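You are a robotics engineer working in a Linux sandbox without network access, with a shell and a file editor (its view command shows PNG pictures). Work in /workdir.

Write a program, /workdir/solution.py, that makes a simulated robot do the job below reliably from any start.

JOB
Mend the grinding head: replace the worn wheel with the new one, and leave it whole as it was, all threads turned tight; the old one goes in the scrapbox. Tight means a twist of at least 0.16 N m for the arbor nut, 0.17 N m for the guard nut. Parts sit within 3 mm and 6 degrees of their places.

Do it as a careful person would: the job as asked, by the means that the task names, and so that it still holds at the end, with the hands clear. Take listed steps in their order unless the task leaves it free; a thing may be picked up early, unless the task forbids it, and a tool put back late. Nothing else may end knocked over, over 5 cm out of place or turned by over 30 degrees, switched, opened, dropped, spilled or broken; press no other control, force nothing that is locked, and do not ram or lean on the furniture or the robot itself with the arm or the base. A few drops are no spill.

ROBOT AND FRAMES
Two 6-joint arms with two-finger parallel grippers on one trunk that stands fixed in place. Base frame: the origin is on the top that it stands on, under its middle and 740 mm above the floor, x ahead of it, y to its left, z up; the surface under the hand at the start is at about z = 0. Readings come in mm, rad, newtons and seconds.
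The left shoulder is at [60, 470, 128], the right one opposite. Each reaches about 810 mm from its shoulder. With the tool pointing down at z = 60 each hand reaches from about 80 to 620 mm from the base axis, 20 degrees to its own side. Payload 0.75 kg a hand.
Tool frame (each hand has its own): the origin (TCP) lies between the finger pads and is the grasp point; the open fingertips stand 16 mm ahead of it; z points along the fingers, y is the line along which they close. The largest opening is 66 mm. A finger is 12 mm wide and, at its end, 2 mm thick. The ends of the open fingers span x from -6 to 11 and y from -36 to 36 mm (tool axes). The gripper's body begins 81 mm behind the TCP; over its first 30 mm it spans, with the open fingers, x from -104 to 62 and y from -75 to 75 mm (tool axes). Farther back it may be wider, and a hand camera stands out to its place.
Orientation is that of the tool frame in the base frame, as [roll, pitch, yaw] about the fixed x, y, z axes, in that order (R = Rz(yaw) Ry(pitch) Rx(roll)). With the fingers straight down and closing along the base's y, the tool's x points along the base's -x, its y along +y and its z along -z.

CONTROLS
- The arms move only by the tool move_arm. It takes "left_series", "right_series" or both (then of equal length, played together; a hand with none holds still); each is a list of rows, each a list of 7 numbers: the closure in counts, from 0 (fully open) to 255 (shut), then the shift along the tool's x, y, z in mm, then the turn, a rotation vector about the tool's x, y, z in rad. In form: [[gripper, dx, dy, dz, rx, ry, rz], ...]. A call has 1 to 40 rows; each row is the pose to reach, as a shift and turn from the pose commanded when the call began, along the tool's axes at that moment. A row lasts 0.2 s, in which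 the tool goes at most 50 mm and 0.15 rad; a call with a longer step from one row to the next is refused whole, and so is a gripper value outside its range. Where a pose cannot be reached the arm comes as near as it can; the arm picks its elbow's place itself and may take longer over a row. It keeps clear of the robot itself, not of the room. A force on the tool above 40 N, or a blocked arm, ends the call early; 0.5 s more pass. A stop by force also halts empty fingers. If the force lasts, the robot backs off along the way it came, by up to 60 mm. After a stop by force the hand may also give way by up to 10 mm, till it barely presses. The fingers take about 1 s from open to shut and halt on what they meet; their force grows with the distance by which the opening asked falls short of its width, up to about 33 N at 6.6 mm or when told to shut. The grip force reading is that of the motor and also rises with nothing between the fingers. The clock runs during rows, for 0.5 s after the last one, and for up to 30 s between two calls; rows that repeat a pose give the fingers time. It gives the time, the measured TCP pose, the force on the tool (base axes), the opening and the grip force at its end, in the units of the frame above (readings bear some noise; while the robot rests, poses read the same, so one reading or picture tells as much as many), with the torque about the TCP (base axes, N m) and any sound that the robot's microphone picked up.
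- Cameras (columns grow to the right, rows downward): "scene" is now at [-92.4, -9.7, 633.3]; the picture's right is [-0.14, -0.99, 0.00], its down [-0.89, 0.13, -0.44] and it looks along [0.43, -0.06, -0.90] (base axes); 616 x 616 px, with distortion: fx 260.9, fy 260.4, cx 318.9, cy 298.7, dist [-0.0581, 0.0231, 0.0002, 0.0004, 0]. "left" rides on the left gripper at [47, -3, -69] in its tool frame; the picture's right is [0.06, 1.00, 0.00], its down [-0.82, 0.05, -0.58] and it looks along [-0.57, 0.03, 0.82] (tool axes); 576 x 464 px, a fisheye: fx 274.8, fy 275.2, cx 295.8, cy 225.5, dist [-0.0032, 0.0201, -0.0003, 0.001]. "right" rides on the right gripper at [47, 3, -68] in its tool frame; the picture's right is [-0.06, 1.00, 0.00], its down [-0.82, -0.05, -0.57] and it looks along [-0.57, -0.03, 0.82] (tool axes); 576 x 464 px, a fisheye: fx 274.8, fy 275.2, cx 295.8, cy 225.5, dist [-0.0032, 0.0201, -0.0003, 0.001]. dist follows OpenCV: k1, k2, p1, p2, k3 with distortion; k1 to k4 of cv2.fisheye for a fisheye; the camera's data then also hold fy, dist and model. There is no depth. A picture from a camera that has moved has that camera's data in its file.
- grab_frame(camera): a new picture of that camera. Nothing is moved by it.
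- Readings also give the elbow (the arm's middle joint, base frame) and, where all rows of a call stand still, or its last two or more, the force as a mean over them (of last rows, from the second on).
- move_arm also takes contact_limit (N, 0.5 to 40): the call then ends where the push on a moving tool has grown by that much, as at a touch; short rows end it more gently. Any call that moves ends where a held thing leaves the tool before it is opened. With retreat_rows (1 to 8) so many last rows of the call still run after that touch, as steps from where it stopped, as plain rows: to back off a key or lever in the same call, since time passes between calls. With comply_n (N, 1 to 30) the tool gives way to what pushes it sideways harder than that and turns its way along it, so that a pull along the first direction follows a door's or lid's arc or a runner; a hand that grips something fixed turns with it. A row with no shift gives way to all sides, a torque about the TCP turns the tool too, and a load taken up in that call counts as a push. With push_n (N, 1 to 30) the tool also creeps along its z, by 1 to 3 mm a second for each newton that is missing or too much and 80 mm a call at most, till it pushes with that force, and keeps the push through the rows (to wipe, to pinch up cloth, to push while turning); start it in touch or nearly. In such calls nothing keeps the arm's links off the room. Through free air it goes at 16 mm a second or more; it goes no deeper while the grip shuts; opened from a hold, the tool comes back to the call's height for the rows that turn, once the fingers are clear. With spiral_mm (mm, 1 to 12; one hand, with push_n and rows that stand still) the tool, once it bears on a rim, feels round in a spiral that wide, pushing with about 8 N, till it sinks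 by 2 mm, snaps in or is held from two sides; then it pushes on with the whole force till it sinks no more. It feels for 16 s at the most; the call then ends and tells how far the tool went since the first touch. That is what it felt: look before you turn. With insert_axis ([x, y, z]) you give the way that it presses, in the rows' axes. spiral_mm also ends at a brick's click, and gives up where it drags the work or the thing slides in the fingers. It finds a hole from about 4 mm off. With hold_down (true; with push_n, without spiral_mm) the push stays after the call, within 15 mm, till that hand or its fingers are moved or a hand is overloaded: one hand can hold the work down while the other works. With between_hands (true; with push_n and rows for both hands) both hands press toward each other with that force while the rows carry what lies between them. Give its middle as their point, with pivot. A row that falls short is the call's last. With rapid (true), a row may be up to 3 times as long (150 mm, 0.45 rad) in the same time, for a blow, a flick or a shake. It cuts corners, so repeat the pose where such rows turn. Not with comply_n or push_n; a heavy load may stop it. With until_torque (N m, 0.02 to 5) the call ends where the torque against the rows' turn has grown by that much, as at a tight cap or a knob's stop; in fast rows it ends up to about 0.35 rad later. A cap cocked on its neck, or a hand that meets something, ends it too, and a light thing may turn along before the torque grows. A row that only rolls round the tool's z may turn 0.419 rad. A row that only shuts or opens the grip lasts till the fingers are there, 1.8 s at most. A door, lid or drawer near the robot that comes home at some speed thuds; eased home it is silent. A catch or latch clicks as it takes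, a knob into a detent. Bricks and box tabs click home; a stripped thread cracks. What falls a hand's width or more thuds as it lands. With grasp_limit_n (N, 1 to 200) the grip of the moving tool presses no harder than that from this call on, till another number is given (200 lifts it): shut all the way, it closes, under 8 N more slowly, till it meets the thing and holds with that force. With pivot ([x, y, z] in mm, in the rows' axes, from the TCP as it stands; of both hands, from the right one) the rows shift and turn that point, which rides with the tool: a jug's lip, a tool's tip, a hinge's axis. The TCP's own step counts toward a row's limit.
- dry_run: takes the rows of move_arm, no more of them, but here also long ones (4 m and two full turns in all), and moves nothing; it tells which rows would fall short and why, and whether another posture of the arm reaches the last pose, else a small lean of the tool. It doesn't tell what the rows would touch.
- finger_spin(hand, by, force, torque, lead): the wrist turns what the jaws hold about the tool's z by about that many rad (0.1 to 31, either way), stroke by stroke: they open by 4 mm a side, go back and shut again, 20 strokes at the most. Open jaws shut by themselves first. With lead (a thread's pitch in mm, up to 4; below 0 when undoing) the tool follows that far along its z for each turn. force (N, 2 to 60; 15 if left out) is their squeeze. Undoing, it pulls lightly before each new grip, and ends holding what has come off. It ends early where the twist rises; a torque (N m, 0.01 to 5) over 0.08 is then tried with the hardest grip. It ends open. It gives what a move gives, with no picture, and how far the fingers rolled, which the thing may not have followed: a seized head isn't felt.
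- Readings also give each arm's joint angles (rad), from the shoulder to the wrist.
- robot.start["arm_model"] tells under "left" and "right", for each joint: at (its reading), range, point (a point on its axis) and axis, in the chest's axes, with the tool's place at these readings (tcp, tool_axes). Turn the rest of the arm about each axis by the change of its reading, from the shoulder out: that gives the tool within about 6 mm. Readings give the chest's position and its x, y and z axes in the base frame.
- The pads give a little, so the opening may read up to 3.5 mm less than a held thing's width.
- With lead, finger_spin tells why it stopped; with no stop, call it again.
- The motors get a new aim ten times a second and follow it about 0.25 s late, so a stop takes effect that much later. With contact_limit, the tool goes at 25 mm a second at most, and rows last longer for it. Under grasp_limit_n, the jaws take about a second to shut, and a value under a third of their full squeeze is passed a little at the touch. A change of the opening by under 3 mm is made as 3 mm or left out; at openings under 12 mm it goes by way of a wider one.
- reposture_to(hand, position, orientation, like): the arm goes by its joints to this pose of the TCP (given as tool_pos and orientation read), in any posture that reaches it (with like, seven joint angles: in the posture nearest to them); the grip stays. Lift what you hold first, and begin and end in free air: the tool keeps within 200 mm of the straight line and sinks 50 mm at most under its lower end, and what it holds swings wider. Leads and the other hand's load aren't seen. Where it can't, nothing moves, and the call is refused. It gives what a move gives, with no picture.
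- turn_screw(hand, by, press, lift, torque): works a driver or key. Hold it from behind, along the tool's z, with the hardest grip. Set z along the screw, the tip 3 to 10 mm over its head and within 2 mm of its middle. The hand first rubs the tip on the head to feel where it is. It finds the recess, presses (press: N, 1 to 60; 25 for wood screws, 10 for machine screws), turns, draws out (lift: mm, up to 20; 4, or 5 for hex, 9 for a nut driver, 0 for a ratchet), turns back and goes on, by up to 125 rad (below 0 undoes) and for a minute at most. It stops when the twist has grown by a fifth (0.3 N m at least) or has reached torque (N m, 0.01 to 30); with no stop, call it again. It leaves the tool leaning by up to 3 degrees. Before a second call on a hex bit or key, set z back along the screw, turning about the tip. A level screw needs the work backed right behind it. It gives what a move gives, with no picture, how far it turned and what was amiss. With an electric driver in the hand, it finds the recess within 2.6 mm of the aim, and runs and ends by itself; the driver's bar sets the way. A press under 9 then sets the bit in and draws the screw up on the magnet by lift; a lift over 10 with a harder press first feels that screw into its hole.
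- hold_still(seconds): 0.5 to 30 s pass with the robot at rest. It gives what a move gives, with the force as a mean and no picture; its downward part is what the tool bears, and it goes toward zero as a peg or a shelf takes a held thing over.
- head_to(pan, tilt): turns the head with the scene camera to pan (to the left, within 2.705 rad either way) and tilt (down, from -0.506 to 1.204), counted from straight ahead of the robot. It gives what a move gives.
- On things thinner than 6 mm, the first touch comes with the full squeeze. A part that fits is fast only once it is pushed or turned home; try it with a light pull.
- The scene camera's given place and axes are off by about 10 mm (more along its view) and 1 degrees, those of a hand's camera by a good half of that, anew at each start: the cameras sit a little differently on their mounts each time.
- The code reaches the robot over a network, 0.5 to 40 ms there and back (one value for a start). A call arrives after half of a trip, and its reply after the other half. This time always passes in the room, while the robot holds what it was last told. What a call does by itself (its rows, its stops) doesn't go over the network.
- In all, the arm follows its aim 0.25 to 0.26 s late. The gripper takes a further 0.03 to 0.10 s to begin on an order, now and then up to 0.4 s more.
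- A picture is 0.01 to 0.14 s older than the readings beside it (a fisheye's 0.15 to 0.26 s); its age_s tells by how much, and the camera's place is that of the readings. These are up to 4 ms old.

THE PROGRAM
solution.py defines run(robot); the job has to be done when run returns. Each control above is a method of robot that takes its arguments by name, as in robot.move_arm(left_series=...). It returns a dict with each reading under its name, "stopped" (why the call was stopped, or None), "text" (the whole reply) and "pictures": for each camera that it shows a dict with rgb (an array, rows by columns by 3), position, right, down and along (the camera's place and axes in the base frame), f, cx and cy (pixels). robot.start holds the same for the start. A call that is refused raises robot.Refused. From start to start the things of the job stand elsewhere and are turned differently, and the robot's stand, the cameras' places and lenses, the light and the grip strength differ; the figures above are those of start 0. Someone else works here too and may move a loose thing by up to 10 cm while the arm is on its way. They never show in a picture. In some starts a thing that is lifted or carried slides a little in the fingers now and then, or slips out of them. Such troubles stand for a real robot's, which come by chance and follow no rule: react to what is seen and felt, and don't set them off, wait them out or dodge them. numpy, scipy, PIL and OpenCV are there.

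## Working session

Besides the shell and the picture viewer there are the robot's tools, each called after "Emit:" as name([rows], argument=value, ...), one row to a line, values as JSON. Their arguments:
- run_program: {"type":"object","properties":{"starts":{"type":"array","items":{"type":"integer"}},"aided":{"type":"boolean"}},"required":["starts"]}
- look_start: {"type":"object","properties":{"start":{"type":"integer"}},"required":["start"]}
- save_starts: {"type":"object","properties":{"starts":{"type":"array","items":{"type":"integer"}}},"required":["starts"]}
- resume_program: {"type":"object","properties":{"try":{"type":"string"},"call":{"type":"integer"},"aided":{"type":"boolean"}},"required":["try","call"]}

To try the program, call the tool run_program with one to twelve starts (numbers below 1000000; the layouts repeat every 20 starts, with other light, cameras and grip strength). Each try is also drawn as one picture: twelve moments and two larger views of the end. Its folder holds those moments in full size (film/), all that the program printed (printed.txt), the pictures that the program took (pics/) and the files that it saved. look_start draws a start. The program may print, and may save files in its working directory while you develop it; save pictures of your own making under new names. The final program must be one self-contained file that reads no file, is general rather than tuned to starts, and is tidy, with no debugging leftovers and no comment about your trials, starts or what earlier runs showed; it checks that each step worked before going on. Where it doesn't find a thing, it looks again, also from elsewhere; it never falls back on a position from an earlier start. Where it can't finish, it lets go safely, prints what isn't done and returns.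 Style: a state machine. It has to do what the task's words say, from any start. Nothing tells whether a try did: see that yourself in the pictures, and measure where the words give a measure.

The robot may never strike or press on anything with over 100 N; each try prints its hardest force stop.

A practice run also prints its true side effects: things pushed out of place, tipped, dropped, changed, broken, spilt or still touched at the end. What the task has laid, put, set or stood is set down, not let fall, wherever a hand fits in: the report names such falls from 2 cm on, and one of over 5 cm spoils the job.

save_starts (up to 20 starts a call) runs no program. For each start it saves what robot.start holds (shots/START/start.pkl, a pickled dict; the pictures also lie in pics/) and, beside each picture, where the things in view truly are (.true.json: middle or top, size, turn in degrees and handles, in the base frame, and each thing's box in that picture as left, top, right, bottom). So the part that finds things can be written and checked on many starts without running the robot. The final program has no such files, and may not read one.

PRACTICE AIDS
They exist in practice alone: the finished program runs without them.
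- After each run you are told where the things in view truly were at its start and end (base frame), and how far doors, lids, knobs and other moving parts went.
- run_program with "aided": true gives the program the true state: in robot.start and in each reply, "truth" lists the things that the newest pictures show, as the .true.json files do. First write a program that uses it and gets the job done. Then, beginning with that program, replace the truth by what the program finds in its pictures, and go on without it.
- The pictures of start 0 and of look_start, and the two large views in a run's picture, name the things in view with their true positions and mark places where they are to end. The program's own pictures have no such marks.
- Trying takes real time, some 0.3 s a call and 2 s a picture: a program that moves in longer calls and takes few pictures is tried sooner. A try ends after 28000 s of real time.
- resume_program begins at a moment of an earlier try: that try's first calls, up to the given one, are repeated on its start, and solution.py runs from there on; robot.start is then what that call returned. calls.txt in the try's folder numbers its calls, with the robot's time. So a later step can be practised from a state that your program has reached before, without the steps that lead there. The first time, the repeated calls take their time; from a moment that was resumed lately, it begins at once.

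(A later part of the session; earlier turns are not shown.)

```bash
            arm.grip(FULL_OPENING)
            self.calibrate(arm)
        view = self.scene()
        self.find_head(view)
        for part in (self.new_wheel, self.box, self.board):
            self.find(part, view)
        self.rest.pose = self.board.pose @ REST_ON_BOARD
        self.recognise(view, self.leaflet)

    def calibrate(self, arm):
        for _ in range(4):
            view = self.link.picture(arm.side)
            arm.mount, share = fit_mount(view, inv(arm.read_pose()) @ view.read_pose, arm.read('opening'))
            if share > 0.6:
                return
            arm.move(spun(arm.pose(), 0.4))
        raise Trouble(f'the {arm.side} camera does not show the fingers')

    def scene(self):
        view = self.link.picture('scene')
        view.camera = self.base @ view.read_pose
        return view

    def find_head(self, view):
        """Moves the frame of all work to the head."""
        poses = {part: part.pose for part in self.parts if part.seated}
        fits, camera = [], view.camera
        for place in search(view, self.guard, turns(105, np.arange(-3, 4) * 0.15), apply(self.base, [300, 0, 0]), 350)[:5]:
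            view.camera = self.guard.seat @ inv(place) @ camera
            fits.append(Fit(view, poses, poses, {}, SCENE_SPREAD / 4, (4, 3, 3)))
        best = max(fits, key=lambda fit: fit.share(*poses), default=None)
        if best is None or best.share(*poses) < SEEN:
            self.link.call('head_to', pan=np.random.uniform(-0.4, 0.4), tilt=1.1)
            raise Trouble('the grinding head is not in view')
        middle = apply(view.read_pose @ inv(best.camera), [0, 0, 60])
        self.base = inv(at(*middle[:2], 0, heading(view.read_pose @ inv(best.camera))))
        view.camera, self.trunk.pose = self.base @ view.read_pose, self.base
        self.arms = [arm.rebased(self.base) for arm in self.arms]

    def postures(self, part):
        """The ways in which a part may stand, each at the origin of the bench."""
        if part is self.box:
            return turns(0, np.arange(9) * np.pi / 18)
        if part is self.board:
            return turns(0, np.arange(-5, 6) * 0.06)
        if part is self.leaflet:
            return turns(0, np.arange(-5, 6) * 0.09, LEAFLET_LEAN)
        if part in (self.rest, self.guard):
            level = (REST_ON_BOARD if part is self.rest else REST_ON_BOARD @ GUARD_ON_REST)[2, 3]
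            return turns(level, heading(self.rest.pose) + np.arange(-4, 5) * 0.07)
        return turns(0, [0]) + turns(BOARD_TOP, [0])

    def plausible(self, part, place):
        """Whether the part could stand there: on what is under it, and not where its twin is."""
        twins = [other for other in self.standing() if other is not part and other.solids is part.solids]
        if isinstance(part, Piece) and part.round and self.board.pose is not None:
            if abs(self.level(place) - place[2, 3]) > 5:
                return False
        return all(apart(twin.pose, place) > 18 for twin in twins)

    def level(self, place):
        return BOARD_TOP if gap(apply(inv(self.board.pose), [[*place[:2, 3], 5]]), boxes_of(BOARD[:1])) < 0 else 0.0

    def guesses(self, view, part, radius):
        middle = apply(self.base, [300, 0, 0]) if part.pose is None else part.pose[:3, 3]
        return [place for place in search(view, part, self.postures(part), middle, radius) if self.plausible(part, place)]

    def recognise(self, view, part, radius=480):
        """Looks for the part in a picture of the scene camera."""
        fits = [Fit(view, {part: place}, [part], {part: ON_BENCH}, np.eye(6) * 1e-8, (4, 3, 3))
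                for place in self.guesses(view, part, radius)[:6]]
        best = max(fits, key=lambda fit: fit.share(part), default=None)
        if best is None or best.share(part) < SEEN:
            return False
        part.pose, part.lost = best.poses[part], False
        return True

    def find(self, part, view=None):
        """Looks for the part with the scene camera; if need be with the hands out of the way, and from other sides."""
        if self.recognise(view or self.scene(), part):
            return
        for arm in self.arms:
            self.travel(arm, self.home(arm))
        for pan in (0.4, -0.4, 0.0):
            self.link.call('head_to', pan=pan, tilt=1.15)
            if self.recognise(self.scene(), part):
                return
        raise Trouble(f'the {part.name} is nowhere in view')

    def look(self, arm, *sought):
        """Corrects the arm by a picture of its camera, and measures the held part and the sought ones.

        Gives whether all of them were recognised.
        """
        view = self.link.picture(arm.side)
        view.hide_fingers(arm.mount, arm.read('opening'))
        spread = arm.camera_spread()
        view.camera = arm.pose() @ arm.mount
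        poses = {part: part.pose for part in self.standing()}
        anchors = [part for part in poses if part.seated and part not in sought]
        loose = {part: ON_PIN if part.seated else ON_BENCH for part in sought}
        if arm.load:
            poses[arm.load], loose[arm.load] = inv(arm.mount) @ arm.load.pose, IN_HAND

        def attempt(changed, reaches=(12, 8, 5, 3), first_guess=None):
            return Fit(view, {**poses, **changed}, anchors + list(loose), loose, spread, reaches, arm.load, first_guess)

        fit = attempt({})
        if not arm.corrected:
            starts = [np.r_[0, 0, 0, x, y, 0] * 0.08 for x in range(-2, 3) for y in range(-2, 3)]
            fit = max((attempt({}, (20, 14, 9, 5, 3), start) for start in starts), key=lambda f: f.share(*anchors))
            if fit.share(*anchors) < SEEN:
                raise Trouble(f'the {arm.side} camera does not show the head')
        for part in loose:
            if fit.share(part) < SEEN + 0.2:
                if part is arm.load:
                    others = [inv(arm.mount) @ twist([x, 0, z, 0, lean, 0]) @ part.pose
                              for x in (-4, 0, 4) for z in (0, 5) for lean in (-0.15, 0.15)]
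                elif part.seated:
                    others = [shifted(part.pose, z=z) for z in (-5, 5, 10)]
                else:
                    others = self.guesses(view, part, 140)[:5]
                fit = max([fit] + [attempt({part: other}) for other in others], key=lambda f: f.share(part))
                poses[part] = fit.poses[part] if fit.share(part) > SEEN else poses[part]
        seen = [part for part in loose if fit.share(part) > SEEN]
        if fit.share(*anchors, *seen) > 0.3:
            arm.learn(fit)
            arm.corrected = True
        for part in seen:
            part.pose = arm.mount @ fit.poses[part] if part is arm.load else fit.poses[part]
        self.last = view, fit, loose
        return len(seen) == len(loose)

    # ------------------------------------------------------------ getting about

    def home(self, arm):
        return self.base @ hand_down([230, 380 if arm.side == 'left' else -380, 220], 0)

    def obstacles(self, *but):
        return np.vstack([apply(part.pose, part.cloud) for part in self.standing() if part not in but])

    def room(self, tool, opening, points, load=None):
        """How far the hand at this pose, with what it holds, keeps from those points that lie over its lowest end."""
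        fingers = FINGER_BOXES + [0, opening / 2, 0]
        boxes = np.vstack([HAND_BOXES, fingers, np.sort(fingers * [1, -1, 1], 1)])
        points = points[norm(points[:, :2] - tool[:2, 3]) < 190]
        room = gap(apply(inv(tool), points[points[:, 2] > tool[2, 3] - FINGERTIP - 0.5]), boxes)
        return min(room, gap(apply(inv(tool @ load.pose), points), boxes_of(load.solids))) if load else room

    def best_tool(self, arm, place, hold, opening, turnable, but=(), lift=0.0):
        """The tool's pose that has a part at place when it is held so; turned about the part for the most room."""
        points, now, options = self.obstacles(*but), arm.pose(), []
        for angle in np.arange(36) * np.pi / 18 if turnable else [0]:
            tool = spun(place, angle) @ inv(hold)
            if abs(arm.wrist(tool)) < WRIST_RANGE and arm.stretch(shifted(tool, z=lift)) < REACH:
                room = min(self.room(shifted(tool, z=z), opening, points) for z in (0, lift / 2, lift))
                turning = abs(arm.wrist(tool) - arm.wrist(now)) + 0.5 * abs(arm.wrist(tool))
                if room > 2:
                    options.append((min(room, 16) - 1.5 * turning, tool))
        return max(options, key=lambda option: option[0])[1] if options else None

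    def route(self, arm, target):
        """Corners of a short, low way to the target that keeps clear of everything."""
        start, points, opening = arm.pose(), self.obstacles(), arm.read('opening')
        ends = [(end, self.room(end, opening, points, arm.load)) for end in (start, target)]

        def raised(frame, height):
            while height > frame[2, 3] and arm.stretch(shifted(frame, z=height - frame[2, 3])) > REACH - 0.005:
                height -= 4
            return shifted(frame, z=max(0, height - frame[2, 3]))

        def is_clear(frame):
            wanted = min(12, *(room + 0.15 * norm(frame[:3, 3] - end[:3, 3]) - 1 for end, room in ends))
            over = 8 if min(apart(frame, end) for end, _ in ends) > 5 else 0
            return (arm.stretch(frame) < REACH + 0.003 and self.room(frame, opening, points, arm.load) >= wanted
                    and self.room(shifted(frame, z=-over), opening, points, arm.load) >= min(wanted, 0))

        detours = [[]] + [[shifted(end, size * np.cos(angle), size * np.sin(angle))] for end in (start, target)
                          for size in (28, 90) for angle in np.arange(12) * np.pi / 6]
        ways = [[raised(frame, max(start[2, 3], target[2, 3]) + rise) for frame in (start, *detour, target)] + [target]
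                for rise in range(0, 200, 20) for detour in detours]
        for way in sorted(ways, key=lambda way: 15 * len(way) + sum(norm(np.diff([start[:3, 3]] + [f[:3, 3] for f in way], axis=0)))):
            if all(is_clear(frame) for a, b in zip([start] + way, way) for frame in arm.line(a, b, 10)):
                return [b for a, b in zip([start] + way, way) if norm(difference(a, b)) > 0.01] or [target]
        raise Trouble(f'the {arm.side} hand finds no free way')

    def travel(self, arm, target):
        """Takes the hand to the target, once the other one is out of the way."""
        for other in self.arms:
            if other is not arm and apart(other.pose(), self.home(other)) > 40 and apart(target, self.home(arm)) > 1:
                self.travel(other, self.home(other))
        if norm(difference(target, arm.pose()) * [1, 1, 1, 60, 60, 60]) > 1:
            arm.move(*self.route(arm, target))

    def free_spots(self, piece, near):
        """Places on the bench or the board with nothing around them, the nearest first."""
        points = self.obstacles(piece)
        radius = piece.width / 2
        spots = [self.base @ at(x, y, 0) for x in range(110, 420, 15) for y in range(-330, 400, 15)]
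        for spot in sorted(spots, key=lambda spot: apart(spot, near)):
            edge = gap(apply(inv(self.board.pose), [[*spot[:2, 3], 5]]), boxes_of(BOARD[:1]) * [1, 1, 100] - [0, 0, 500])
            spot = shifted(spot, z=self.level(spot))
            around = points[points[:, 2] > spot[2, 3] + 2]
            if abs(edge) > radius + 20 and norm(around[:, :2] - spot[:2, 3]).min() > radius + 25:
                yield spot


def boxes_of(solids):
    return np.array([[solid.low, solid.high] for solid in solids])
EOF
cat > src/f_job.py <<'EOF'


# ---------------------------------------------------------------- the job

PAD_MIDDLE = 2.0
THREAD_TURNS = 6.2
TIGHT = 0.30
ATTEMPTS = 6


def hold_of(piece, aside=PAD_MIDDLE):
    """The piece's pose in the tool's frame when it is taken as meant."""
    return pose(DOWN, [aside, 0, piece.grip])


class Job:
    """The state machine. A state's action may be repeated after a trouble: it goes by where its piece is now."""

    def __init__(self, robot):
        self.cell = cell = Cell(robot)
        self.states = {
            'survey': (cell.survey, None, 'left guard nut off'),
            'left guard nut off': (self.set_aside, cell.left_nut, 'right guard nut off'),
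            'right guard nut off': (self.set_aside, cell.right_nut, 'guard off'),
            'guard off': (self.rest_guard, cell.guard, 'arbor nut off'),
            'arbor nut off': (self.set_aside, cell.arbor_nut, 'flange off'),
            'flange off': (self.set_aside, cell.flange, 'worn wheel in the scrapbox'),
            'worn wheel in the scrapbox': (self.scrap, cell.worn_wheel, 'new wheel on'),
            'new wheel on': (self.mount, cell.new_wheel, 'flange on'),
            'flange on': (self.mount, cell.flange, 'arbor nut on'),
            'arbor nut on': (self.mount, cell.arbor_nut, 'guard on'),
            'guard on': (self.mount, cell.guard, 'right guard nut on'),
            'right guard nut on': (self.mount, cell.right_nut, 'left guard nut on'),
            'left guard nut on': (self.mount, cell.left_nut, 'hands clear'),
            'hands clear': (self.clear_hands, None, 'done')}

    def run(self, state='survey'):
        failures = 0
        while state != 'done':
            action, piece, following = self.states[state]
            try:
                action(piece) if piece else action()
                state, failures = following, 0
            except (Trouble, self.cell.link.robot.Refused) as trouble:
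                failures += 1
                print(f'{state}: {trouble}')
                if failures == ATTEMPTS:
                    return self.give_up(state)
        print('The new wheel is on, the nuts are tight and the worn wheel is in the scrapbox.')

    def give_up(self, state):
        states = list(self.states)
        print('Not done:', ', '.join(states[states.index(state):]))

    # ------------------------------------------------------------ states

    def set_aside(self, piece):
        arm = self.take(piece)
        self.put(arm, self.parking(piece, [arm]))

    def rest_guard(self, guard):
        cell = self.cell
        arm = self.take(guard, shifted(cell.rest.pose @ GUARD_ON_REST, z=70))
        self.put(arm, self.hover_at(arm, cell.rest, GUARD_ON_REST, 70))

    def scrap(self, wheel):
        cell, inside = self.cell, at(0, 0, BOX_FLOOR)
        arm = self.take(wheel, shifted(cell.box.pose @ inside, z=45))
        self.put(arm, self.hover_at(arm, cell.box, inside, 45))

    def mount(self, piece):
        if not piece.seated:
            self.slide_on(self.take(piece, piece.over_seat()))
        if piece.pitch:
            self.tighten(self.arm_for(piece, piece.over_seat()), piece)

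    def clear_hands(self):
        for arm in self.cell.arms:
            self.cell.travel(arm, self.cell.home(arm))

    # ------------------------------------------------------------ taking

    def arm_for(self, piece, *places):
        """The arm that has the piece at all these places with the least stretch, if one reaches."""
        def stretch(arm):
            return max(arm.stretch(hand_down(place[:3, 3] + piece.grip * UP, 0)) for place in places)
        arm = min(self.cell.arms, key=stretch)
        return arm if stretch(arm) < REACH - 0.003 else None

    def ready(self, arm):
        """Before its first work an arm looks at the head from two sides, to learn how far off its readings are."""
        if not arm.corrected:
            side = 1 if arm.side == 'left' else -1
            for y, yaw in ((100, 0), (80, -0.9)):
                self.cell.travel(arm, hand_down([0, side * y, 180], side * yaw))
                self.cell.look(arm)

    def take(self, piece, *goals):
        """Gets the piece into a hand that also reaches the goals, by way of the bench if need be; gives that arm."""
        cell = self.cell
        for _ in range(5):
            if piece.lost:
                cell.find(piece)
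            if piece.holder:
                arm = piece.holder
                if all(arm.stretch(hand_down(goal[:3, 3] + piece.grip * UP, 0)) < REACH for goal in goals):
                    return arm
                self.put(arm, self.parking(piece, cell.arms))
            origin = piece.over_seat() if piece.seated else shifted(piece.pose, z=self.hover(piece))
            arm = self.arm_for(piece, origin, *goals) or self.arm_for(piece, origin)
            if arm is None:
                raise Trouble(f'the {piece.name} is out of reach')
            self.ready(arm)
            if piece.seated and piece.pitch:
                self.unscrew(arm, piece)
            else:
                self.pick(arm, piece)
        raise Trouble(f'the {piece.name} could not be taken')

    def hover(self, piece):
        """How far the hand rises from its grip to look at the piece, and to have it clear of where it stood."""
        if piece.seated:
            return piece.over_seat()[2, 3] - piece.seat[2, 3]
        return piece.top + 20 if piece.round else 70

    def pick(self, arm, piece):
        cell, opening, hover = self.cell, min(piece.width + 16, FULL_OPENING), self.hover(piece)
        tool = cell.best_tool(arm, piece.pose, hold_of(piece), opening, piece.round, [piece], hover)
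        if tool is None:
            raise Trouble(f'there is no room for the hand at the {piece.name}')
        arm.grip(FULL_OPENING)
        cell.travel(arm, shifted(tool, z=max(hover, piece.top + FINGERTIP + 8 - piece.grip)))
        for height in (7, 0):
            before = piece.pose
            if not cell.look(arm, piece) and not piece.seated:
                piece.lost = True
                return
            if apart(before, piece.pose) > 15:
                return
            place = pose(spun(piece.pose, heading(tool) - heading(piece.pose) if piece.round else 0)[:3, :3], piece.pose[:3, 3])
            tool = at(*place[:3, 3], heading(place)) @ inv(hold_of(piece))
            if height:
                arm.aim_fingers(opening)
                arm.settle(shifted(tool, z=arm.pose()[2, 3] - tool[2, 3]), within=1.5)
            arm.move(shifted(tool, z=height), stride=6.0)
        arm.settle(tool, within=0.9)
        self.close_on(arm, piece)
        self.hold(arm, piece)
        self.draw_up(arm, hover)

    def close_on(self, arm, piece):
        if not -4 < arm.grip() - piece.width < 2.5:
            arm.grip(piece.width + 16)
            arm.lift(piece.top + 10)
            raise Trouble(f'the fingers did not close on the {piece.name}')

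    def hold(self, arm, piece):
        tool = arm.pose()
        piece.pose = inv(tool) @ (spun(piece.pose, heading(tool) - heading(piece.pose)) if piece.round else piece.pose)
        piece.pose[1, 3] = 0
        piece.holder, piece.seated, arm.load = arm, False, piece

    def draw_up(self, arm, height):
        """Lifts the held piece straight up until it truly is that much higher, whether or not it slides in the fingers."""
        piece = arm.load
        wanted = (arm.pose() @ piece.pose)[2, 3] + height
        for _ in range(4):
            short = wanted - (arm.pose() @ piece.pose)[2, 3]
            if short < 1.5:
                return
            arm.lift(short)
            self.cell.look(arm)
        raise Trouble(f'the {piece.name} does not come up')

    # ------------------------------------------------------------ putting

    def parking(self, piece, arms):
        """A free place near the held piece at which all these arms can take it again."""
        cell, hover = self.cell, piece.top + 20
        for spot in cell.free_spots(piece, piece.holder.pose()):
            if all(arm.stretch(shifted(spot, z=hover) @ inv(hold_of(piece))) < REACH - 0.02 for arm in arms):
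                tools = [cell.best_tool(arm, spot, hold_of(piece), FULL_OPENING, True, lift=hover) for arm in arms]
                if all(tool is not None and cell.room(tool, FULL_OPENING, cell.obstacles()) > 12 for tool in tools):
                    return spot
        raise Trouble(f'there is no free place for the {piece.name}')

    def bring(self, arm, place, height):
        """Takes the held piece to that height over the place and looks at it there; gives the piece's pose at the place."""
        piece = arm.load
        tool = self.cell.best_tool(arm, place, piece.pose, piece.width + 9, piece.round, lift=height)
        if tool is None:
            raise Trouble(f'there is no room for the hand to set the {piece.name} down')
        self.cell.travel(arm, shifted(tool, z=height))
        return tool @ piece.pose

    def hover_at(self, arm, holder, inside, height):
        """Brings the held piece over its place in the holder, wherever that now stands; gives the place."""
        for _ in range(4):
            before = holder.pose
            self.bring(arm, holder.pose @ inside, height)
            if not self.cell.look(arm, holder):
                self.cell.find(holder)
            elif apart(before, holder.pose) < 10:
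                return holder.pose @ inside
        raise Trouble(f'the {holder.name} was not found under the hand')

    def line_up(self, arm, place, height, within):
        """Sets the held piece straight over the place by its pose in the fingers; gives the tool's pose at the place."""
        if not self.cell.look(arm):
            raise Trouble(f'the {arm.load.name} is not seen in the fingers')
        if arm.load.round:
            place = spun(place, heading(arm.pose() @ arm.load.pose) - heading(place))
        tool = place @ inv(arm.load.pose)
        arm.settle(shifted(tool, z=height), within)
        return tool

    def put(self, arm, place):
        piece = arm.load
        if apart(arm.pose() @ piece.pose, place) > 15:
            self.bring(arm, place, piece.top + 20)
        self.line_up(arm, place, (arm.pose() @ piece.pose)[2, 3] - place[2, 3], 1.5)
        arm.move(shifted(arm.pose(), z=place[2, 3] + 9 - (arm.pose() @ piece.pose)[2, 3]), stride=8.0)
        over = arm.lower(self.line_up(arm, place, 7, 1.5))
        if abs(over) > 5:
            arm.lift(self.hover(piece))
            raise Trouble(f'the {piece.name} does not come to rest where it should')
        self.let_go(arm, place[2, 3])
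        if not self.cell.look(arm, piece):
            piece.lost = True
            raise Trouble(f'the {piece.name} is not where it was set down')

    def let_go(self, arm, level):
        piece = arm.load
        place = arm.pose() @ piece.pose
        piece.pose, piece.holder, arm.load = at(*place[:2, 3], level, heading(place)), None, None
        arm.grip(piece.width + 8)
        arm.lift(piece.top + FINGERTIP + 8 - (arm.pose()[2, 3] - level))

    def slide_on(self, arm):
        """Slides the held piece over its pin; a nut comes to rest on the start of its thread."""
        cell, piece = self.cell, arm.load
        place = shifted(piece.seat, z=THREAD_TURNS * piece.pitch)
        height = piece.over_seat()[2, 3] - place[2, 3]
        self.bring(arm, place, height + 2)
        for attempt in range(9):
            aside = 1.2 * (attempt > 1) * rot([0, 0, 2.4 * attempt])[:2, 0]
            self.line_up(arm, place, height, 1.0)
            tool = self.line_up(arm, shifted(place, *aside), height - 1, 0.5)
            over = arm.lower(tool, guided=tool[2, 3] + height - 10)
            if over < 2.5:
                break
            arm.lift(height - over + 1)
        else:
            raise Trouble(f'the {piece.name} does not go on')
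        self.let_go(arm, place[2, 3])
        piece.seated, piece.pose = True, place
        if not cell.look(arm, piece) or norm(difference(piece.pose, place)[:3]) > 2.5:
            raise Trouble(f'the {piece.name} does not sit right')

    # ------------------------------------------------------------ threads

    def straddle(self, arm, nut, wrist, grip):
        """Sets the open fingers round the nut, with the wrist wound up for a whole stroke."""
        cell = self.cell
        yaw = arm.bearing(nut.seat) - wrist
        over = hand_down(nut.seat[:3, 3] + [0, 0, THREAD_TURNS * nut.pitch + nut.top + FINGERTIP + 6], yaw)
        arm.grip(nut.width + 16)
        cell.travel(arm, over)
        if not cell.look(arm, nut):
            raise Trouble(f'the {nut.name} is not seen on its thread')
        arm.settle(over, within=1.5)
        tool = hand_down([*nut.seat[:2, 3], nut.pose[2, 3] + grip], yaw)
        arm.move(shifted(tool, z=2), stride=5.0)
        cell.look(arm, nut)
        arm.settle(tool)

    def wind_back(self, arm, nut, wrist):
        arm.aim_fingers(nut.width + 9)
        arm.roll(wrist - arm.wrist(arm.pose()))

    def unscrew(self, arm, nut):
        stroke = 2 * WRIST_RANGE
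        self.straddle(arm, nut, WRIST_RANGE, nut.grip)
        for count in range(1, 13):
            self.close_on(arm, nut)
            arm.roll(-stroke, -nut.pitch * stroke / (2 * np.pi))
            nut.pose = shifted(nut.pose, z=nut.pitch * stroke / (2 * np.pi))
            nut.pose[2, 3] = min(nut.pose[2, 3], nut.seat[2, 3] + (THREAD_TURNS + 0.1) * nut.pitch)
            if nut.pose[2, 3] > nut.seat[2, 3] + THREAD_TURNS * nut.pitch:
                before = arm.pose()
                arm.move(shifted(before, z=5), stride=3.0, pressing=True)
                rise = arm.pose()[2, 3] - before[2, 3]
                if rise > 2.5 and arm.read('contact_force')[2] > -6:
                    nut.pose = shifted(nut.pose, z=rise)
                    self.hold(arm, nut)
                    return self.draw_up(arm, nut.over_seat()[2, 3] - nut.seat[2, 3] - THREAD_TURNS * nut.pitch - rise)
                arm.move(before)
            self.wind_back(arm, nut, WRIST_RANGE)
        raise Trouble(f'the {nut.name} does not come off')

    def tighten(self, arm, nut):
        self.straddle(arm, nut, -WRIST_RANGE, nut.grip + 2)
        for count in range(14):
            self.close_on(arm, nut)
            while (left := WRIST_RANGE - arm.wrist(arm.pose())) > 0.05:
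                twist_now = arm.read('torque')[2]
                if twist_now > TIGHT:
                    break
                if twist_now > 0.1:
                    arm.roll(min(left, 0.07))
                else:
                    arm.roll(left, nut.pitch * left / (2 * np.pi) + (count < 2), step=0.25, until_torque=0.08)
                print('   twist', round(arm.wrist(arm.pose()), 2), arm.read('torque')[2], arm.read('contact_force')[2], arm.pose()[:3, 3])
            else:
                self.wind_back(arm, nut, -WRIST_RANGE)
                continue
            break
        else:
            raise Trouble(f'the {nut.name} does not get tight')
        arm.grip(nut.width + 9)
        arm.lift(nut.top + 8)
        nut.pose = nut.seat
        if not self.cell.look(arm, nut) or abs(nut.pose[2, 3] - nut.seat[2, 3]) > 1.5:
            raise Trouble(f'the {nut.name} is not down')


def run(robot):
    Job(robot).run()
EOF
python3 - <<'EOF'
s = open('/workdir/src/d_arm.py').read()
s = s.replace("""        self.shoulder = apply(base, self.pivots[1])
""", "").replace("""    def read(self, name):""", """    @property
    def shoulder(self):
        return apply(self.base, self.pivots[1]) + self.error[8:11]

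    def read(self, name):""")
open('/workdir/src/d_arm.py', 'w').write(s)
s = open('/workdir/src/e_cell.py').read()
s = s.replace("        self.arms = [arm.rebased(self.base) for arm in self.arms]\n", "        for arm in self.arms:\n            arm.base = self.base\n")
open('/workdir/src/e_cell.py', 'w').write(s)
EOF
cat > dev/dbg.py <<'EOF'


import pickle, time, traceback, functools
np.set_printoptions(precision=1, suppress=True, linewidth=220)
COUNT = [0]; CALLS = [0]; DEG = np.array([1, 1, 1, 57.3, 57.3, 57.3]); JOB = []; T0 = time.time()
def overlay(view, fit, name, s=2):
    im = cv2.resize(np.clip(view.image, 0, 255).astype(np.uint8)[..., ::-1], None, fx=s, fy=s, interpolation=cv2.INTER_CUBIC)
    if fit is not None and hasattr(fit, 'marks'):
        for p, o, w in zip(*fit.marks):
            cv2.circle(im, tuple(int(v) for v in (p + 0.5) * s * 16 - 8), 16, (0, 255, 0) if abs(o) < 1.3 and w > 0.3 else (255, 255, 0) if w > 0.3 else (255, 0, 255), -1, cv2.LINE_AA, 4)
    COUNT[0] += 1
    cv2.imwrite(f'v{COUNT[0]:03d}.jpg', im, [cv2.IMWRITE_JPEG_QUALITY, 85])
    return COUNT[0]
LAST = {}
_call = Link.call
def _logged(self, control, **arguments):
    reply = _call(self, control, **arguments); CALLS[0] += 1
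    if control == 'grab_frame': LAST['pic'] = dict(reply['pictures'][arguments['camera']]); LAST['truth'] = reply.get('truth')
    if reply.get('stopped'): print('   STOPPED', CALLS[0], reply['stopped'][:150])
    return reply
Link.call = _logged
def say(a):
    T = a.pose(); return f"{a.side[0].upper()}{T[:3, 3]} yaw{np.degrees(heading(T)):.0f} tilt{np.degrees(tilt(T)):.1f} F{a.read('contact_force')} o{a.read('opening')}"
def short(p): return ''.join(w[:2] for w in p.name.split())
def true_of(cell, part):
    tr = LAST.get('truth'); g = [t for t in (getattr(cell, 'truth0', None) or []) if t['name'] == 'wheel guard']
    if not tr or not g: return ''
    key = {'guard': 'wheel guard', 'flange': 'outer flange', 'board': 'guard board'}.get(part.name, part.name.replace('left ', '').replace('right ', ''))
    here = (part.holder.pose() @ part.pose if part.holder else part.pose)
    c = [(np.array(t['centre']) - [*g[0]['centre'][:2], 0], t) for t in tr if t['name'] == key and 'centre' in t]
    if not c: return ''
    lo, hi = part.cloud.min(0), part.cloud.max(0); mid = apply(here, (lo + hi) / 2)
    c, t = min(c, key=lambda x: norm(x[0] - mid)); return f" true-est{c - mid} tilt{t.get('tilt')}"
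_look = Cell.look
def look(self, arm, *sought):
    ok = _look(self, arm, *sought); view, fit, loose = self.last; n = overlay(view, fit, '')
    anchors = [p for p in fit.poses if p.seated and p not in loose]
    print(f'  look{n} c{CALLS[0]} {say(arm)} d{fit.shift * DEG} anch{fit.share(*anchors):.2f}/{sum(fit.expected[p] for p in anchors)}', *[f'\n      {short(p)} {fit.found[p]}/{fit.expected[p]} {untwist(p.pose @ (pose(DOWN, [0, 0, 0]) if p.holder else np.eye(4))) * DEG}{true_of(self, p)}' for p in loose], '' if ok else 'NOT OK')
    pickle.dump(dict(pic=LAST['pic'], camera=fit.camera, guess=view.camera, mount=arm.mount, opening=arm.read('opening'), held=arm.load and arm.load.name, poses={p.name: (fit.camera @ fit.poses[p] if p.holder else fit.poses[p]) for p in fit.poses}), open(f'v{n:03d}.pkl', 'wb'))
    return ok
Cell.look = look
_rec = Cell.recognise
def recognise(self, view, part, *a, **k):
    ok = _rec(self, view, part, *a, **k); print('  recognise', part.name, ok, None if part.pose is None else untwist(part.pose) * DEG, true_of(self, part) if ok else ''); return ok
Cell.recognise = recognise
_lower = Arm.lower
def lower(self, *a, **k):
    c = CALLS[0]; trace = []; mv = self.move
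    def move(*a, **k):
        mv(*a, **k); trace.append(f"{self.pose()[2, 3]:.1f}:{self.read('contact_force')[2]:.0f}")
    self.move = move
    try: r = _lower(self, *a, **k)
    finally: del self.move
    print(f'  lower over {r:.1f}', ' '.join(trace), say(self)); return r
Arm.lower = lower
def snapshot(job):
    c = job.cell; idx = lambda p: None if p is None else c.parts.index(p)
    return dict(base=c.base, truth0=getattr(c, 'truth0', None), count=COUNT[0], calls=CALLS[0], arms=[{k: (idx(v) if k == 'load' else v) for k, v in a.__dict__.items() if k != 'link'} for a in c.arms],
                parts=[{k: (v and c.arms.index(v) + 1 if k == 'holder' else v) for k, v in p.__dict__.items() if k in ('pose', 'holder', 'seated', 'lost', 'tight')} for p in c.parts])
def restore(job, d):
    c = job.cell; c.base = d['base']; c.truth0 = d['truth0']; COUNT[0] = d['count']; CALLS[0] = d['calls']
    for a, k in zip(c.arms, d['arms']): a.__dict__.update(k); a.load = None if k['load'] is None else c.parts[k['load']]
    for p, k in zip(c.parts, d['parts']): p.__dict__.update(k); p.holder = c.arms[k['holder'] - 1] if k['holder'] else None
def run(robot):
    state = 'survey'
    if RESUME:
        d = pickle.load(open(RESUME, 'rb')); robot.start.setdefault('arm_model', d['arm_model'])
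    job = Job(robot); job.cell.truth0 = robot.start.get('truth')
    if RESUME: restore(job, d); state = d['state']
    def wrapped(name, action):
        def act(*a):
            print(f"== {name} c{CALLS[0]} t{job.cell.link.readings['t']} real{time.time() - T0:.0f} cpu{time.process_time():.0f}")
            pickle.dump(dict(snapshot(job), state=name, arm_model=robot.start['arm_model']), open(f'ck{CALLS[0]}.pkl', 'wb'))
            if name == UNTIL: raise KeyboardInterrupt
            return action(*a)
        return act
    job.states = {k: (wrapped(k, v[0]), *v[1:]) for k, v in job.states.items()}
    try: job.run(state)
    except KeyboardInterrupt: pass
    except Exception: print(traceback.format_exc())
    print(f"END c{CALLS[0]} real{time.time() - T0:.0f}")
EOF
cat > dev/build.sh <<'EOF'
#!/bin/bash
# build.sh [resume checkpoint] [until state]
cd /workdir; cat src/*.py dev/dbg.py > solution.py
echo "RESUME = '$1'; UNTIL = '$2'" >> solution.py
python3 -m py_compile solution.py
EOF
chmod +x dev/build.sh; dev/build.sh
```

```text
(no output)
```

Emit:
run_program(starts=[0], aided=true)

```text
start 0: the program ran to its end; ended at 655 s after 310 calls; force stops 0; side effects: none; picture: runs/011_start0/film.png
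truly, at the start (base frame, mm): wheel guard middle [255.0, 65.0, 90.0], turned -90.0 degrees; new wheel middle [133.0, -8.0, 10.0], turned 102.0 degrees; guard nut middle [255.0, 139.0, 118.0], turned -90.0 degrees; guard nut middle [255.0, -9.0, 118.0], turned -90.0 degrees; worn wheel middle [255.0, 65.0, 55.0], turned -90.0 degrees; scrapbox top [221.0, -203.0, 4.0], turned -104.0 degrees; guard rest middle [341.0, 315.0, 42.0], turned -90.0 degrees; guard board middle [305.0, 315.0, 9.0], turned -90.0 degrees; scrapbox middle [221.0, -203.0, 18.0], turned -104.0 degrees; wheel change leaflet middle [560.0, 46.0, 133.0], turned -91.0 degrees
truly, at the end (base frame, mm): wheel guard middle [344.0, 315.0, 59.0], turned -90.0 degrees; new wheel middle [132.0, -9.0, 10.0], turned 102.0 degrees; outer flange middle [154.0, 104.0, 6.0], turned 159.0 degrees; arbor nut middle [362.0, 45.0, 8.0], turned -159.0 degrees; guard nut middle [239.0, 238.0, 19.0], turned -58.0 degrees; guard nut middle [346.0, -61.0, 9.0], turned 102.0 degrees; worn wheel middle [224.0, -203.0, 14.0], turned -24.0 degrees; scrapbox top [221.0, -203.0, 4.0], turned -104.0 degrees; guard rest middle [341.0, 315.0, 42.0], turned -90.0 degrees; guard board middle [305.0, 315.0, 9.0], turned -90.0 degrees; scrapbox middle [221.0, -203.0, 18.0], turned -104.0 degrees
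  0.6  0.7] tilt0 
      wowh 72/102 [ 1.9  0.  19.  -0.   0.5  0. ] true-est[-1.1 -0.3 -1.7] tilt1 
  look55 c276 R[ -29.8 -270.6   67.8] yaw-64 tilt0.6 F[0.0, 2.1, 0.6] o55.0 d[ 0.1  0.3 -0.3  0.   0.   0. ] anch0.00/0 
      sc 51/89 [ -31.3 -268.    -0.3    0.1   -0.    76.1] true-est[-2.7  0.1  0.8] tilt0 
      wowh 80/104 [ 1.9  0.  19.   0.   0.6  0. ] true-est[-0.5 -0.9 -1.8] tilt0 
  look56 c277 R[ -29.8 -270.6   67.8] yaw-64 tilt0.6 F[0.0, 2.1, 0.6] o55.0 d[0. 0. 0. 0. 0. 0.] anch0.00/0 
      wowh 79/104 [ 1.9 -0.  19.   0.   0.6  0. ] true-est[-1.5 -0.9 -2.8] tilt0 
  look57 c279 R[ -27.5 -272.8   31.5] yaw-64 tilt0.4 F[0.3, 0.2, 0.6] o55.0 d[0. 0. 0. 0. 0. 0.] anch0.00/0 
      wowh 86/105 [ 1.9 -0.1 18.8  0.   0.5  0. ] true-est[-0.7  0.3 -0.6] tilt0 
  lower over 1.0 26.2:2 24.7:0 23.7:6 23.7:10 23.6:6 R[ -29.9 -269.5   23.6] yaw-63 tilt0.7 F[-0.2, -3.7, 6.1] o55.0
  look58 c289 R[ -30.1 -267.5   46.8] yaw-63 tilt0.7 F[0.8, -0.1, -3.0] o63.0 d[-0.1 -0.6  0.8 -0.  -0.  -0. ] anch0.00/0 
      wowh 105/123 [ -30.7 -268.1    3.9   -0.    -0.   -63.4] true-est[-0.3  0.1  0.1] tilt0 
== new wheel on c289 t530.2 real644 cpu57
  look59 c293 L[-121.8  -75.5   58.6] yaw-90 tilt0.3 F[0.4, -0.9, 1.9] o65.9 d[-0.4  0.3 -0.3 -0.  -0.   0. ] anch0.63/84 
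      newh 136/152 [-122.   -72.4   -0.1    0.    -0.    -0. ] true-est[-0.  -0.6  0.3] tilt0 
  look60 c295 L[-123.4  -73.2   21.4] yaw-91 tilt0.5 F[0.7, -1.1, 1.8] o65.9 d[-0.  -0.1  0.2  0.1 -0.  -0. ] anch0.41/29 
      newh 102/146 [-122.2  -72.1   -0.1   -0.1   -0.    -0. ] true-est[ 0.2 -0.9  0.3] tilt0 
   STOPPED 300 stopped in row 8 (left hand): the held thing left the tool; the commanded pose is now the measured one
new wheel on: the left hand lost what it held
== new wheel on c300 t551.0 real661 cpu57
  recognise new wheel False [-122.1  -70.    37.     0.3    0.5  -89.8] 
  recognise new wheel True [-128.8  -71.9   -0.     0.     0.    -0. ]  true-est[ 5.8 -2.1  0.2] tilt0
new wheel on: the left hand finds no free way
== new wheel on c306 t563.5 real695 cpu81
new wheel on: the left hand finds no free way
== new wheel on c307 t586.7 real730 cpu103
new wheel on: the left hand finds no free way
== new wheel on c308 t609.3 real767 cpu124
new wheel on: the left hand finds no free way
== new wheel on c309 t632.2 real804 cpu146
new wheel on: the left hand finds no free way
Not done: new wheel on, flange on, arbor nut on, guard on, right guard nut on, left guard nut on, hands clear
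END c310 real839
```

```bash
cd /workdir; ls; ls src dev runs; wc -l src/*.py dev/dbg.py; cat dev/build.sh
```

```text
__pycache__
dev
pics
runs
shots
solution.py
src
start0
view
dev:
ba1.pkl
ba1.py
base.py
build.sh
circ.py
dbg.py
e1.py
e2.py
e3.py
err1.py
err2.py
fing0.py
fing1.py
fk.py
fr1.py
fr2.py
geo.py
kin.py
lib.py
mdl.py
mont.py
mounts.pkl
pr.sh
t1.py
t2.py
x1.py
x2.py
x3.py
x4.py
x5.py
x6.py
zoom.py

runs:
002_start0
003_start0
003_start11
003_start15
004_start0
005_start0
006_start0
007_start0
008_start0
009_start0
010_start0
010_start7
011_start0

src:
a_geom.py
b_parts.py
c_vision.py
d_arm.py
e_cell.py
f_job.py
   91 src/a_geom.py
  150 src/b_parts.py
  256 src/c_vision.py
  239 src/d_arm.py
  266 src/e_cell.py
  328 src/f_job.py
   81 dev/dbg.py
 1411 total
#!/bin/bash
# build.sh [resume checkpoint] [until state]
cd /workdir; cat src/*.py dev/dbg.py > solution.py
echo "RESUME = '$1'; UNTIL = '$2'" >> solution.py
python3 -m py_compile solution.py
```

```bash
cd /workdir; cat src/a_geom.py src/b_parts.py
```

```text
"""Changes the wheel of the grinding head.

All work is done in the frame of the head: origin on the bench under the arbor, y along the guard, z up (mm).
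The hand cameras fit edge models of the parts; that tells where the parts are and corrects the arms' readings.
"""
import cv2
import numpy as np
from scipy.spatial.transform import Rotation

# ---------------------------------------------------------------- geometry

DOWN = np.diag([-1.0, 1.0, -1.0])
UP = np.array([0.0, 0.0, 1.0])


class Trouble(Exception):
    """A step did not work."""


def rot(vector):
    return cv2.Rodrigues(np.asarray(vector, float))[0]


def rotvec(matrix):
    return Rotation.from_matrix(matrix).as_rotvec()


def pose(rotation, position):
    out = np.eye(4)
    out[:3, :3], out[:3, 3] = rotation, position
    return out


def at(x, y, z, yaw=0.0):
    return pose(rot([0, 0, yaw]), [x, y, z])


def spun(frame, angle):
    return pose(rot([0, 0, angle]) @ frame[:3, :3], frame[:3, 3])


def twist(x):
    return pose(rot(x[3:6]), x[:3])


def untwist(frame):
    return np.r_[frame[:3, 3], rotvec(frame[:3, :3])]


def inv(frame):
    return pose(frame[:3, :3].T, -frame[:3, :3].T @ frame[:3, 3])


def apply(frame, points):
    return np.asarray(points, float) @ frame[:3, :3].T + frame[:3, 3]


def shifted(frame, x=0.0, y=0.0, z=0.0):
    return pose(frame[:3, :3], frame[:3, 3] + [x, y, z])


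def hand_down(position, yaw):
    return pose(rot([0, 0, yaw]) @ DOWN, position)


def heading(frame):
    """Turn about the vertical of a part, or of a tool that points down."""
    return np.arctan2(-frame[0, 1], frame[1, 1])


def tilt(frame):
    return np.arccos(min(1.0, abs(frame[2, 2])))


def wrap(angle):
    return (angle + np.pi) % (2 * np.pi) - np.pi


def norm(vectors):
    return np.sqrt(np.einsum('...i,...i', vectors, vectors))


def difference(target, frame):
    return np.r_[target[:3, 3] - frame[:3, 3], rotvec(target[:3, :3] @ frame[:3, :3].T)]


def apart(one, other):
    """Distance along the bench."""
    return norm(one[:2, 3] - other[:2, 3])


# ---------------------------------------------------------------- shapes of the parts

COLOURS = {'wood': (150, 112, 62), 'green': (98, 115, 92), 'orange': (190, 68, 24), 'black': (42, 40, 38),
           'steel': (128, 120, 102), 'screw': (170, 165, 150), 'brass': (135, 95, 18), 'worn': (70, 60, 52),
           'faded': (62, 66, 70), 'pink': (215, 130, 130), 'blue': (55, 100, 140), 'red': (120, 24, 20),
           'hole': (40, 32, 25), 'paper': (215, 210, 195), 'unknown': (0, 0, 0)}
MATERIALS = list(COLOURS)
LOG_COLOURS = np.log(np.array(list(COLOURS.values())) + 8.0)
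WOOD, UNKNOWN = MATERIALS.index('wood'), MATERIALS.index('unknown')


class Block:
    def __init__(self, material, low, high):
        self.material, self.low, self.high = MATERIALS.index(material), np.array(low, float), np.array(high, float)

    def span(self, origin, rays):
        a, b = (self.low - origin) / rays, (self.high - origin) / rays
        return np.minimum(a, b).max(1), np.maximum(a, b).min(1)

    def outline(self, eye):
        points, tangents = [], []
        for axis in range(3):
            length = self.high[axis] - self.low[axis]
            count = int(np.clip(length / 3.7 + 0.13, 2, 40))
            for first in (self.low, self.high):
                for second in (self.low, self.high):
                    line = np.tile(first, (count, 1))
                    line[:, (axis + 2) % 3] = second[(axis + 2) % 3]
                    line[:, axis] = self.low[axis] + length * (np.arange(count) + 0.5) / count
                    points.append(line)
                    tangents.append(np.tile(np.eye(3)[axis], (count, 1)))
        return np.vstack(points), np.vstack(tangents)

    def cloud(self):
        ticks = [np.linspace(low, high, int((high - low) / 8) + 2) for low, high in zip(self.low, self.high)]
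        points = np.stack(np.meshgrid(*ticks), -1).reshape(-1, 3)
        return points[((points == self.low) | (points == self.high)).any(1)]


class Round:
    """An upright cylinder, or a cone where the top has a radius of its own."""

    def __init__(self, material, radius, bottom, top, x=0.0, y=0.0, top_radius=None):
        self.material, self.radius, self.bottom, self.top = MATERIALS.index(material), radius, bottom, top
        self.middle = np.array([x, y], float)
        self.slope = 0.0 if top_radius is None else (top_radius - radius) / (top - bottom)
        self.low, self.high = np.r_[self.middle - radius, bottom], np.r_[self.middle + radius, top]

    def radius_at(self, z):
        return self.radius + self.slope * (z - self.bottom)

    def span(self, origin, rays):
        low, high = (self.bottom - origin[2]) / rays[:, 2], (self.top - origin[2]) / rays[:, 2]
        offset, radius, growth = origin[:2] - self.middle, self.radius_at(origin[2]), self.slope * rays[:, 2]
        a = rays[:, 0] ** 2 + rays[:, 1] ** 2 - growth ** 2
        b = rays[:, :2] @ offset - radius * growth
        root = np.sqrt(b * b - a * (offset @ offset - radius ** 2))
        enter = np.where((a > 0) | (growth > 0), (-b - root) / a, -np.inf)
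        leave = np.where((a > 0) | (growth < 0), (-b + root) / a, np.inf)
        return np.maximum(np.minimum(low, high), enter), np.minimum(np.maximum(low, high), leave)

    def surface(self, angle, z):
        angle, z = np.broadcast_arrays(angle, z)
        radius = self.radius_at(z)
        return np.c_[self.middle[0] + radius * np.cos(angle), self.middle[1] + radius * np.sin(angle), z]

    def outline(self, eye):
        points, tangents = [], []
        angles = np.linspace(0, 2 * np.pi, int(np.clip(self.radius * 3.3 + 0.137, 12, 60)), endpoint=False)
        for z in (self.top, self.bottom)[:1 + (self.top - self.bottom > 0.5)]:
            points.append(self.surface(angles, z))
            tangents.append(np.c_[-np.sin(angles), np.cos(angles), 0 * angles])
        count = int((self.top - self.bottom) / 2.3 + 0.137)
        if count:
            heights = self.bottom + (self.top - self.bottom) * (np.arange(count) + 0.5) / count
            offset = eye[:2] - self.middle
            aside = np.arccos(np.clip(self.radius_at(eye[2]) / (norm(offset) + 1e-6), -1, 1))
            for angle in np.arctan2(offset[1], offset[0]) + np.array([-aside, aside]):
                points.append(self.surface(angle, heights))
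                tangents.append(np.tile([self.slope * np.cos(angle), self.slope * np.sin(angle), 1], (count, 1)))
        return np.vstack(points), np.vstack(tangents)

    def cloud(self):
        angles, heights = np.meshgrid(np.linspace(0, 2 * np.pi, int(self.radius) + 5),
                                      np.linspace(self.bottom, self.top, int((self.top - self.bottom) / 8) + 2))
        return self.surface(angles.ravel(), heights.ravel())


POST_Y = 74.0
STUD_TOP = 127.0
SPINDLE_TOP = 90.0
PLATE_TOP = 13.7
BOARD_TOP = 10.0
REST_ON_BOARD = at(40, 0, BOARD_TOP)
GUARD_ON_REST = at(-1, 0, 64)
BOX_FLOOR = 4.0

HEAD = [Block('green', [-54.3, -99, 0], [54.3, 99, PLATE_TOP]), Round('green', 36, PLATE_TOP, 34, top_radius=32),
        Block('unknown', [-54.5, -48, 0], [-53.3, 48, 12.7]), Block('unknown', [30, -9, 15], [52, 9, 32]),
        Round('steel', 18, 39, 45), Round('steel', 8, 45, 72), Round('steel', 5, 72, SPINDLE_TOP),
        *[Round('screw', 4.5, PLATE_TOP, 15.4, x, y) for x in (-43.2, 43.2) for y in (-88.2, 88.2)],
        *[Round('steel', 8.9, PLATE_TOP, 105, 0, y) for y in (-POST_Y, POST_Y)],
        *[Round('unknown', 3, 105, STUD_TOP, 0, y) for y in (-POST_Y, POST_Y)]]
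GUARD = [Block('orange', [-15.9, -90, 0], [15.9, 90, 5]), Round('orange', 41.8, -2.8, 0),
         Round('black', 6.7, 5, 16), Round('black', 12.7, 16, 28.7),
         Block('unknown', [0, -42, -60], [12, -38, -3]), Block('unknown', [0, 38, -60], [12, 42, -3]),
         Block('unknown', [12, -40, -60], [30, -28, -3]), Block('unknown', [12, 28, -60], [30, 40, -3]),
         Block('unknown', [28, -30, -60], [42, 30, -3])]
GUARD_NUT = [Round('black', 8.3, 0, 5.9), Round('black', 12.2, 5.9, 16.3)]
ARBOR_NUT = [Round('brass', 10, 0, 7.5), Round('brass', 15, 7.5, 17.5)]
FLANGE = [Round('steel', 18, 0, 10)]
WORN_WHEEL = [Round('worn', 27.5, 0, 19.9), Round('faded', 19.5, 19.9, 19.95)]
NEW_WHEEL = [Round('pink', 28, 0, 19.5), Round('blue', 19.3, 19.5, 19.55), Round('hole', 8.5, 19.55, 19.6)]
SCRAPBOX = [Block('red', [-60, -60, 0], [60, 60, BOX_FLOOR]),
            *[Block('red', [x - 2, -60, 0], [x + 2, 60, 35]) for x in (-58, 58)],
            *[Block('red', [-60, y - 2, 0], [60, y + 2, 35]) for y in (-58, 58)],
            *[Block('unknown', [x - 0.2, -45, 0], [x + 0.2, 45, 30]) for x in (-60.2, 60.2)],
            *[Block('unknown', [-45, y - 0.2, 0], [45, y + 0.2, 30]) for y in (-60.2, 60.2)]]
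BOARD = [Block('wood', [-110, -115, 0], [110, 115, BOARD_TOP]),
         *[Round('unknown', 2.5, BOARD_TOP, 18, -76, y) for y in (26, 76)]]
REST = [Block('wood', [-26, -66, 0], [-19, 66, 20]), *[Block('wood', [-18, y - 8, 0], [18, y + 8, 64]) for y in (-58, 58)]]
LEAFLET = [Block('paper', [0, -210, 0], [1, 210, 297])]
LEAFLET_LEAN = twist([0, 0, 0, 0, 0.47, 0])
TRUNK = [Round('unknown', 40, 0, 400)]


class Part:
    """A thing with its shape and its pose: in the head's frame, or in the tool's frame of the arm that holds it."""

    def __init__(self, name, solids, place=None):
        self.name, self.solids, self.pose = name, solids, place
        self.holder, self.seated, self.lost = None, False, False
        self.cloud = np.vstack([solid.cloud() for solid in solids])
        self.top = self.cloud[:, 2].max()


class Piece(Part):
    """A part that the hands take.

    level: its height on the head. pin: the top of the pin that it slides over. width: what the fingers close on.
    grip: the height of the grasp point over its origin. pitch: that of its thread, if it has one.
    """

    def __init__(self, name, solids, y, level, pin, width, grip, pitch=0.0):
        super().__init__(name, solids, at(0, y, level))
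        self.seat, self.pin, self.width, self.grip, self.pitch = self.pose, pin, width, grip, pitch
        self.seated, self.round = True, solids is not GUARD

    def over_seat(self):
        return shifted(self.seat, z=self.pin + 4 - self.seat[2, 3])
```

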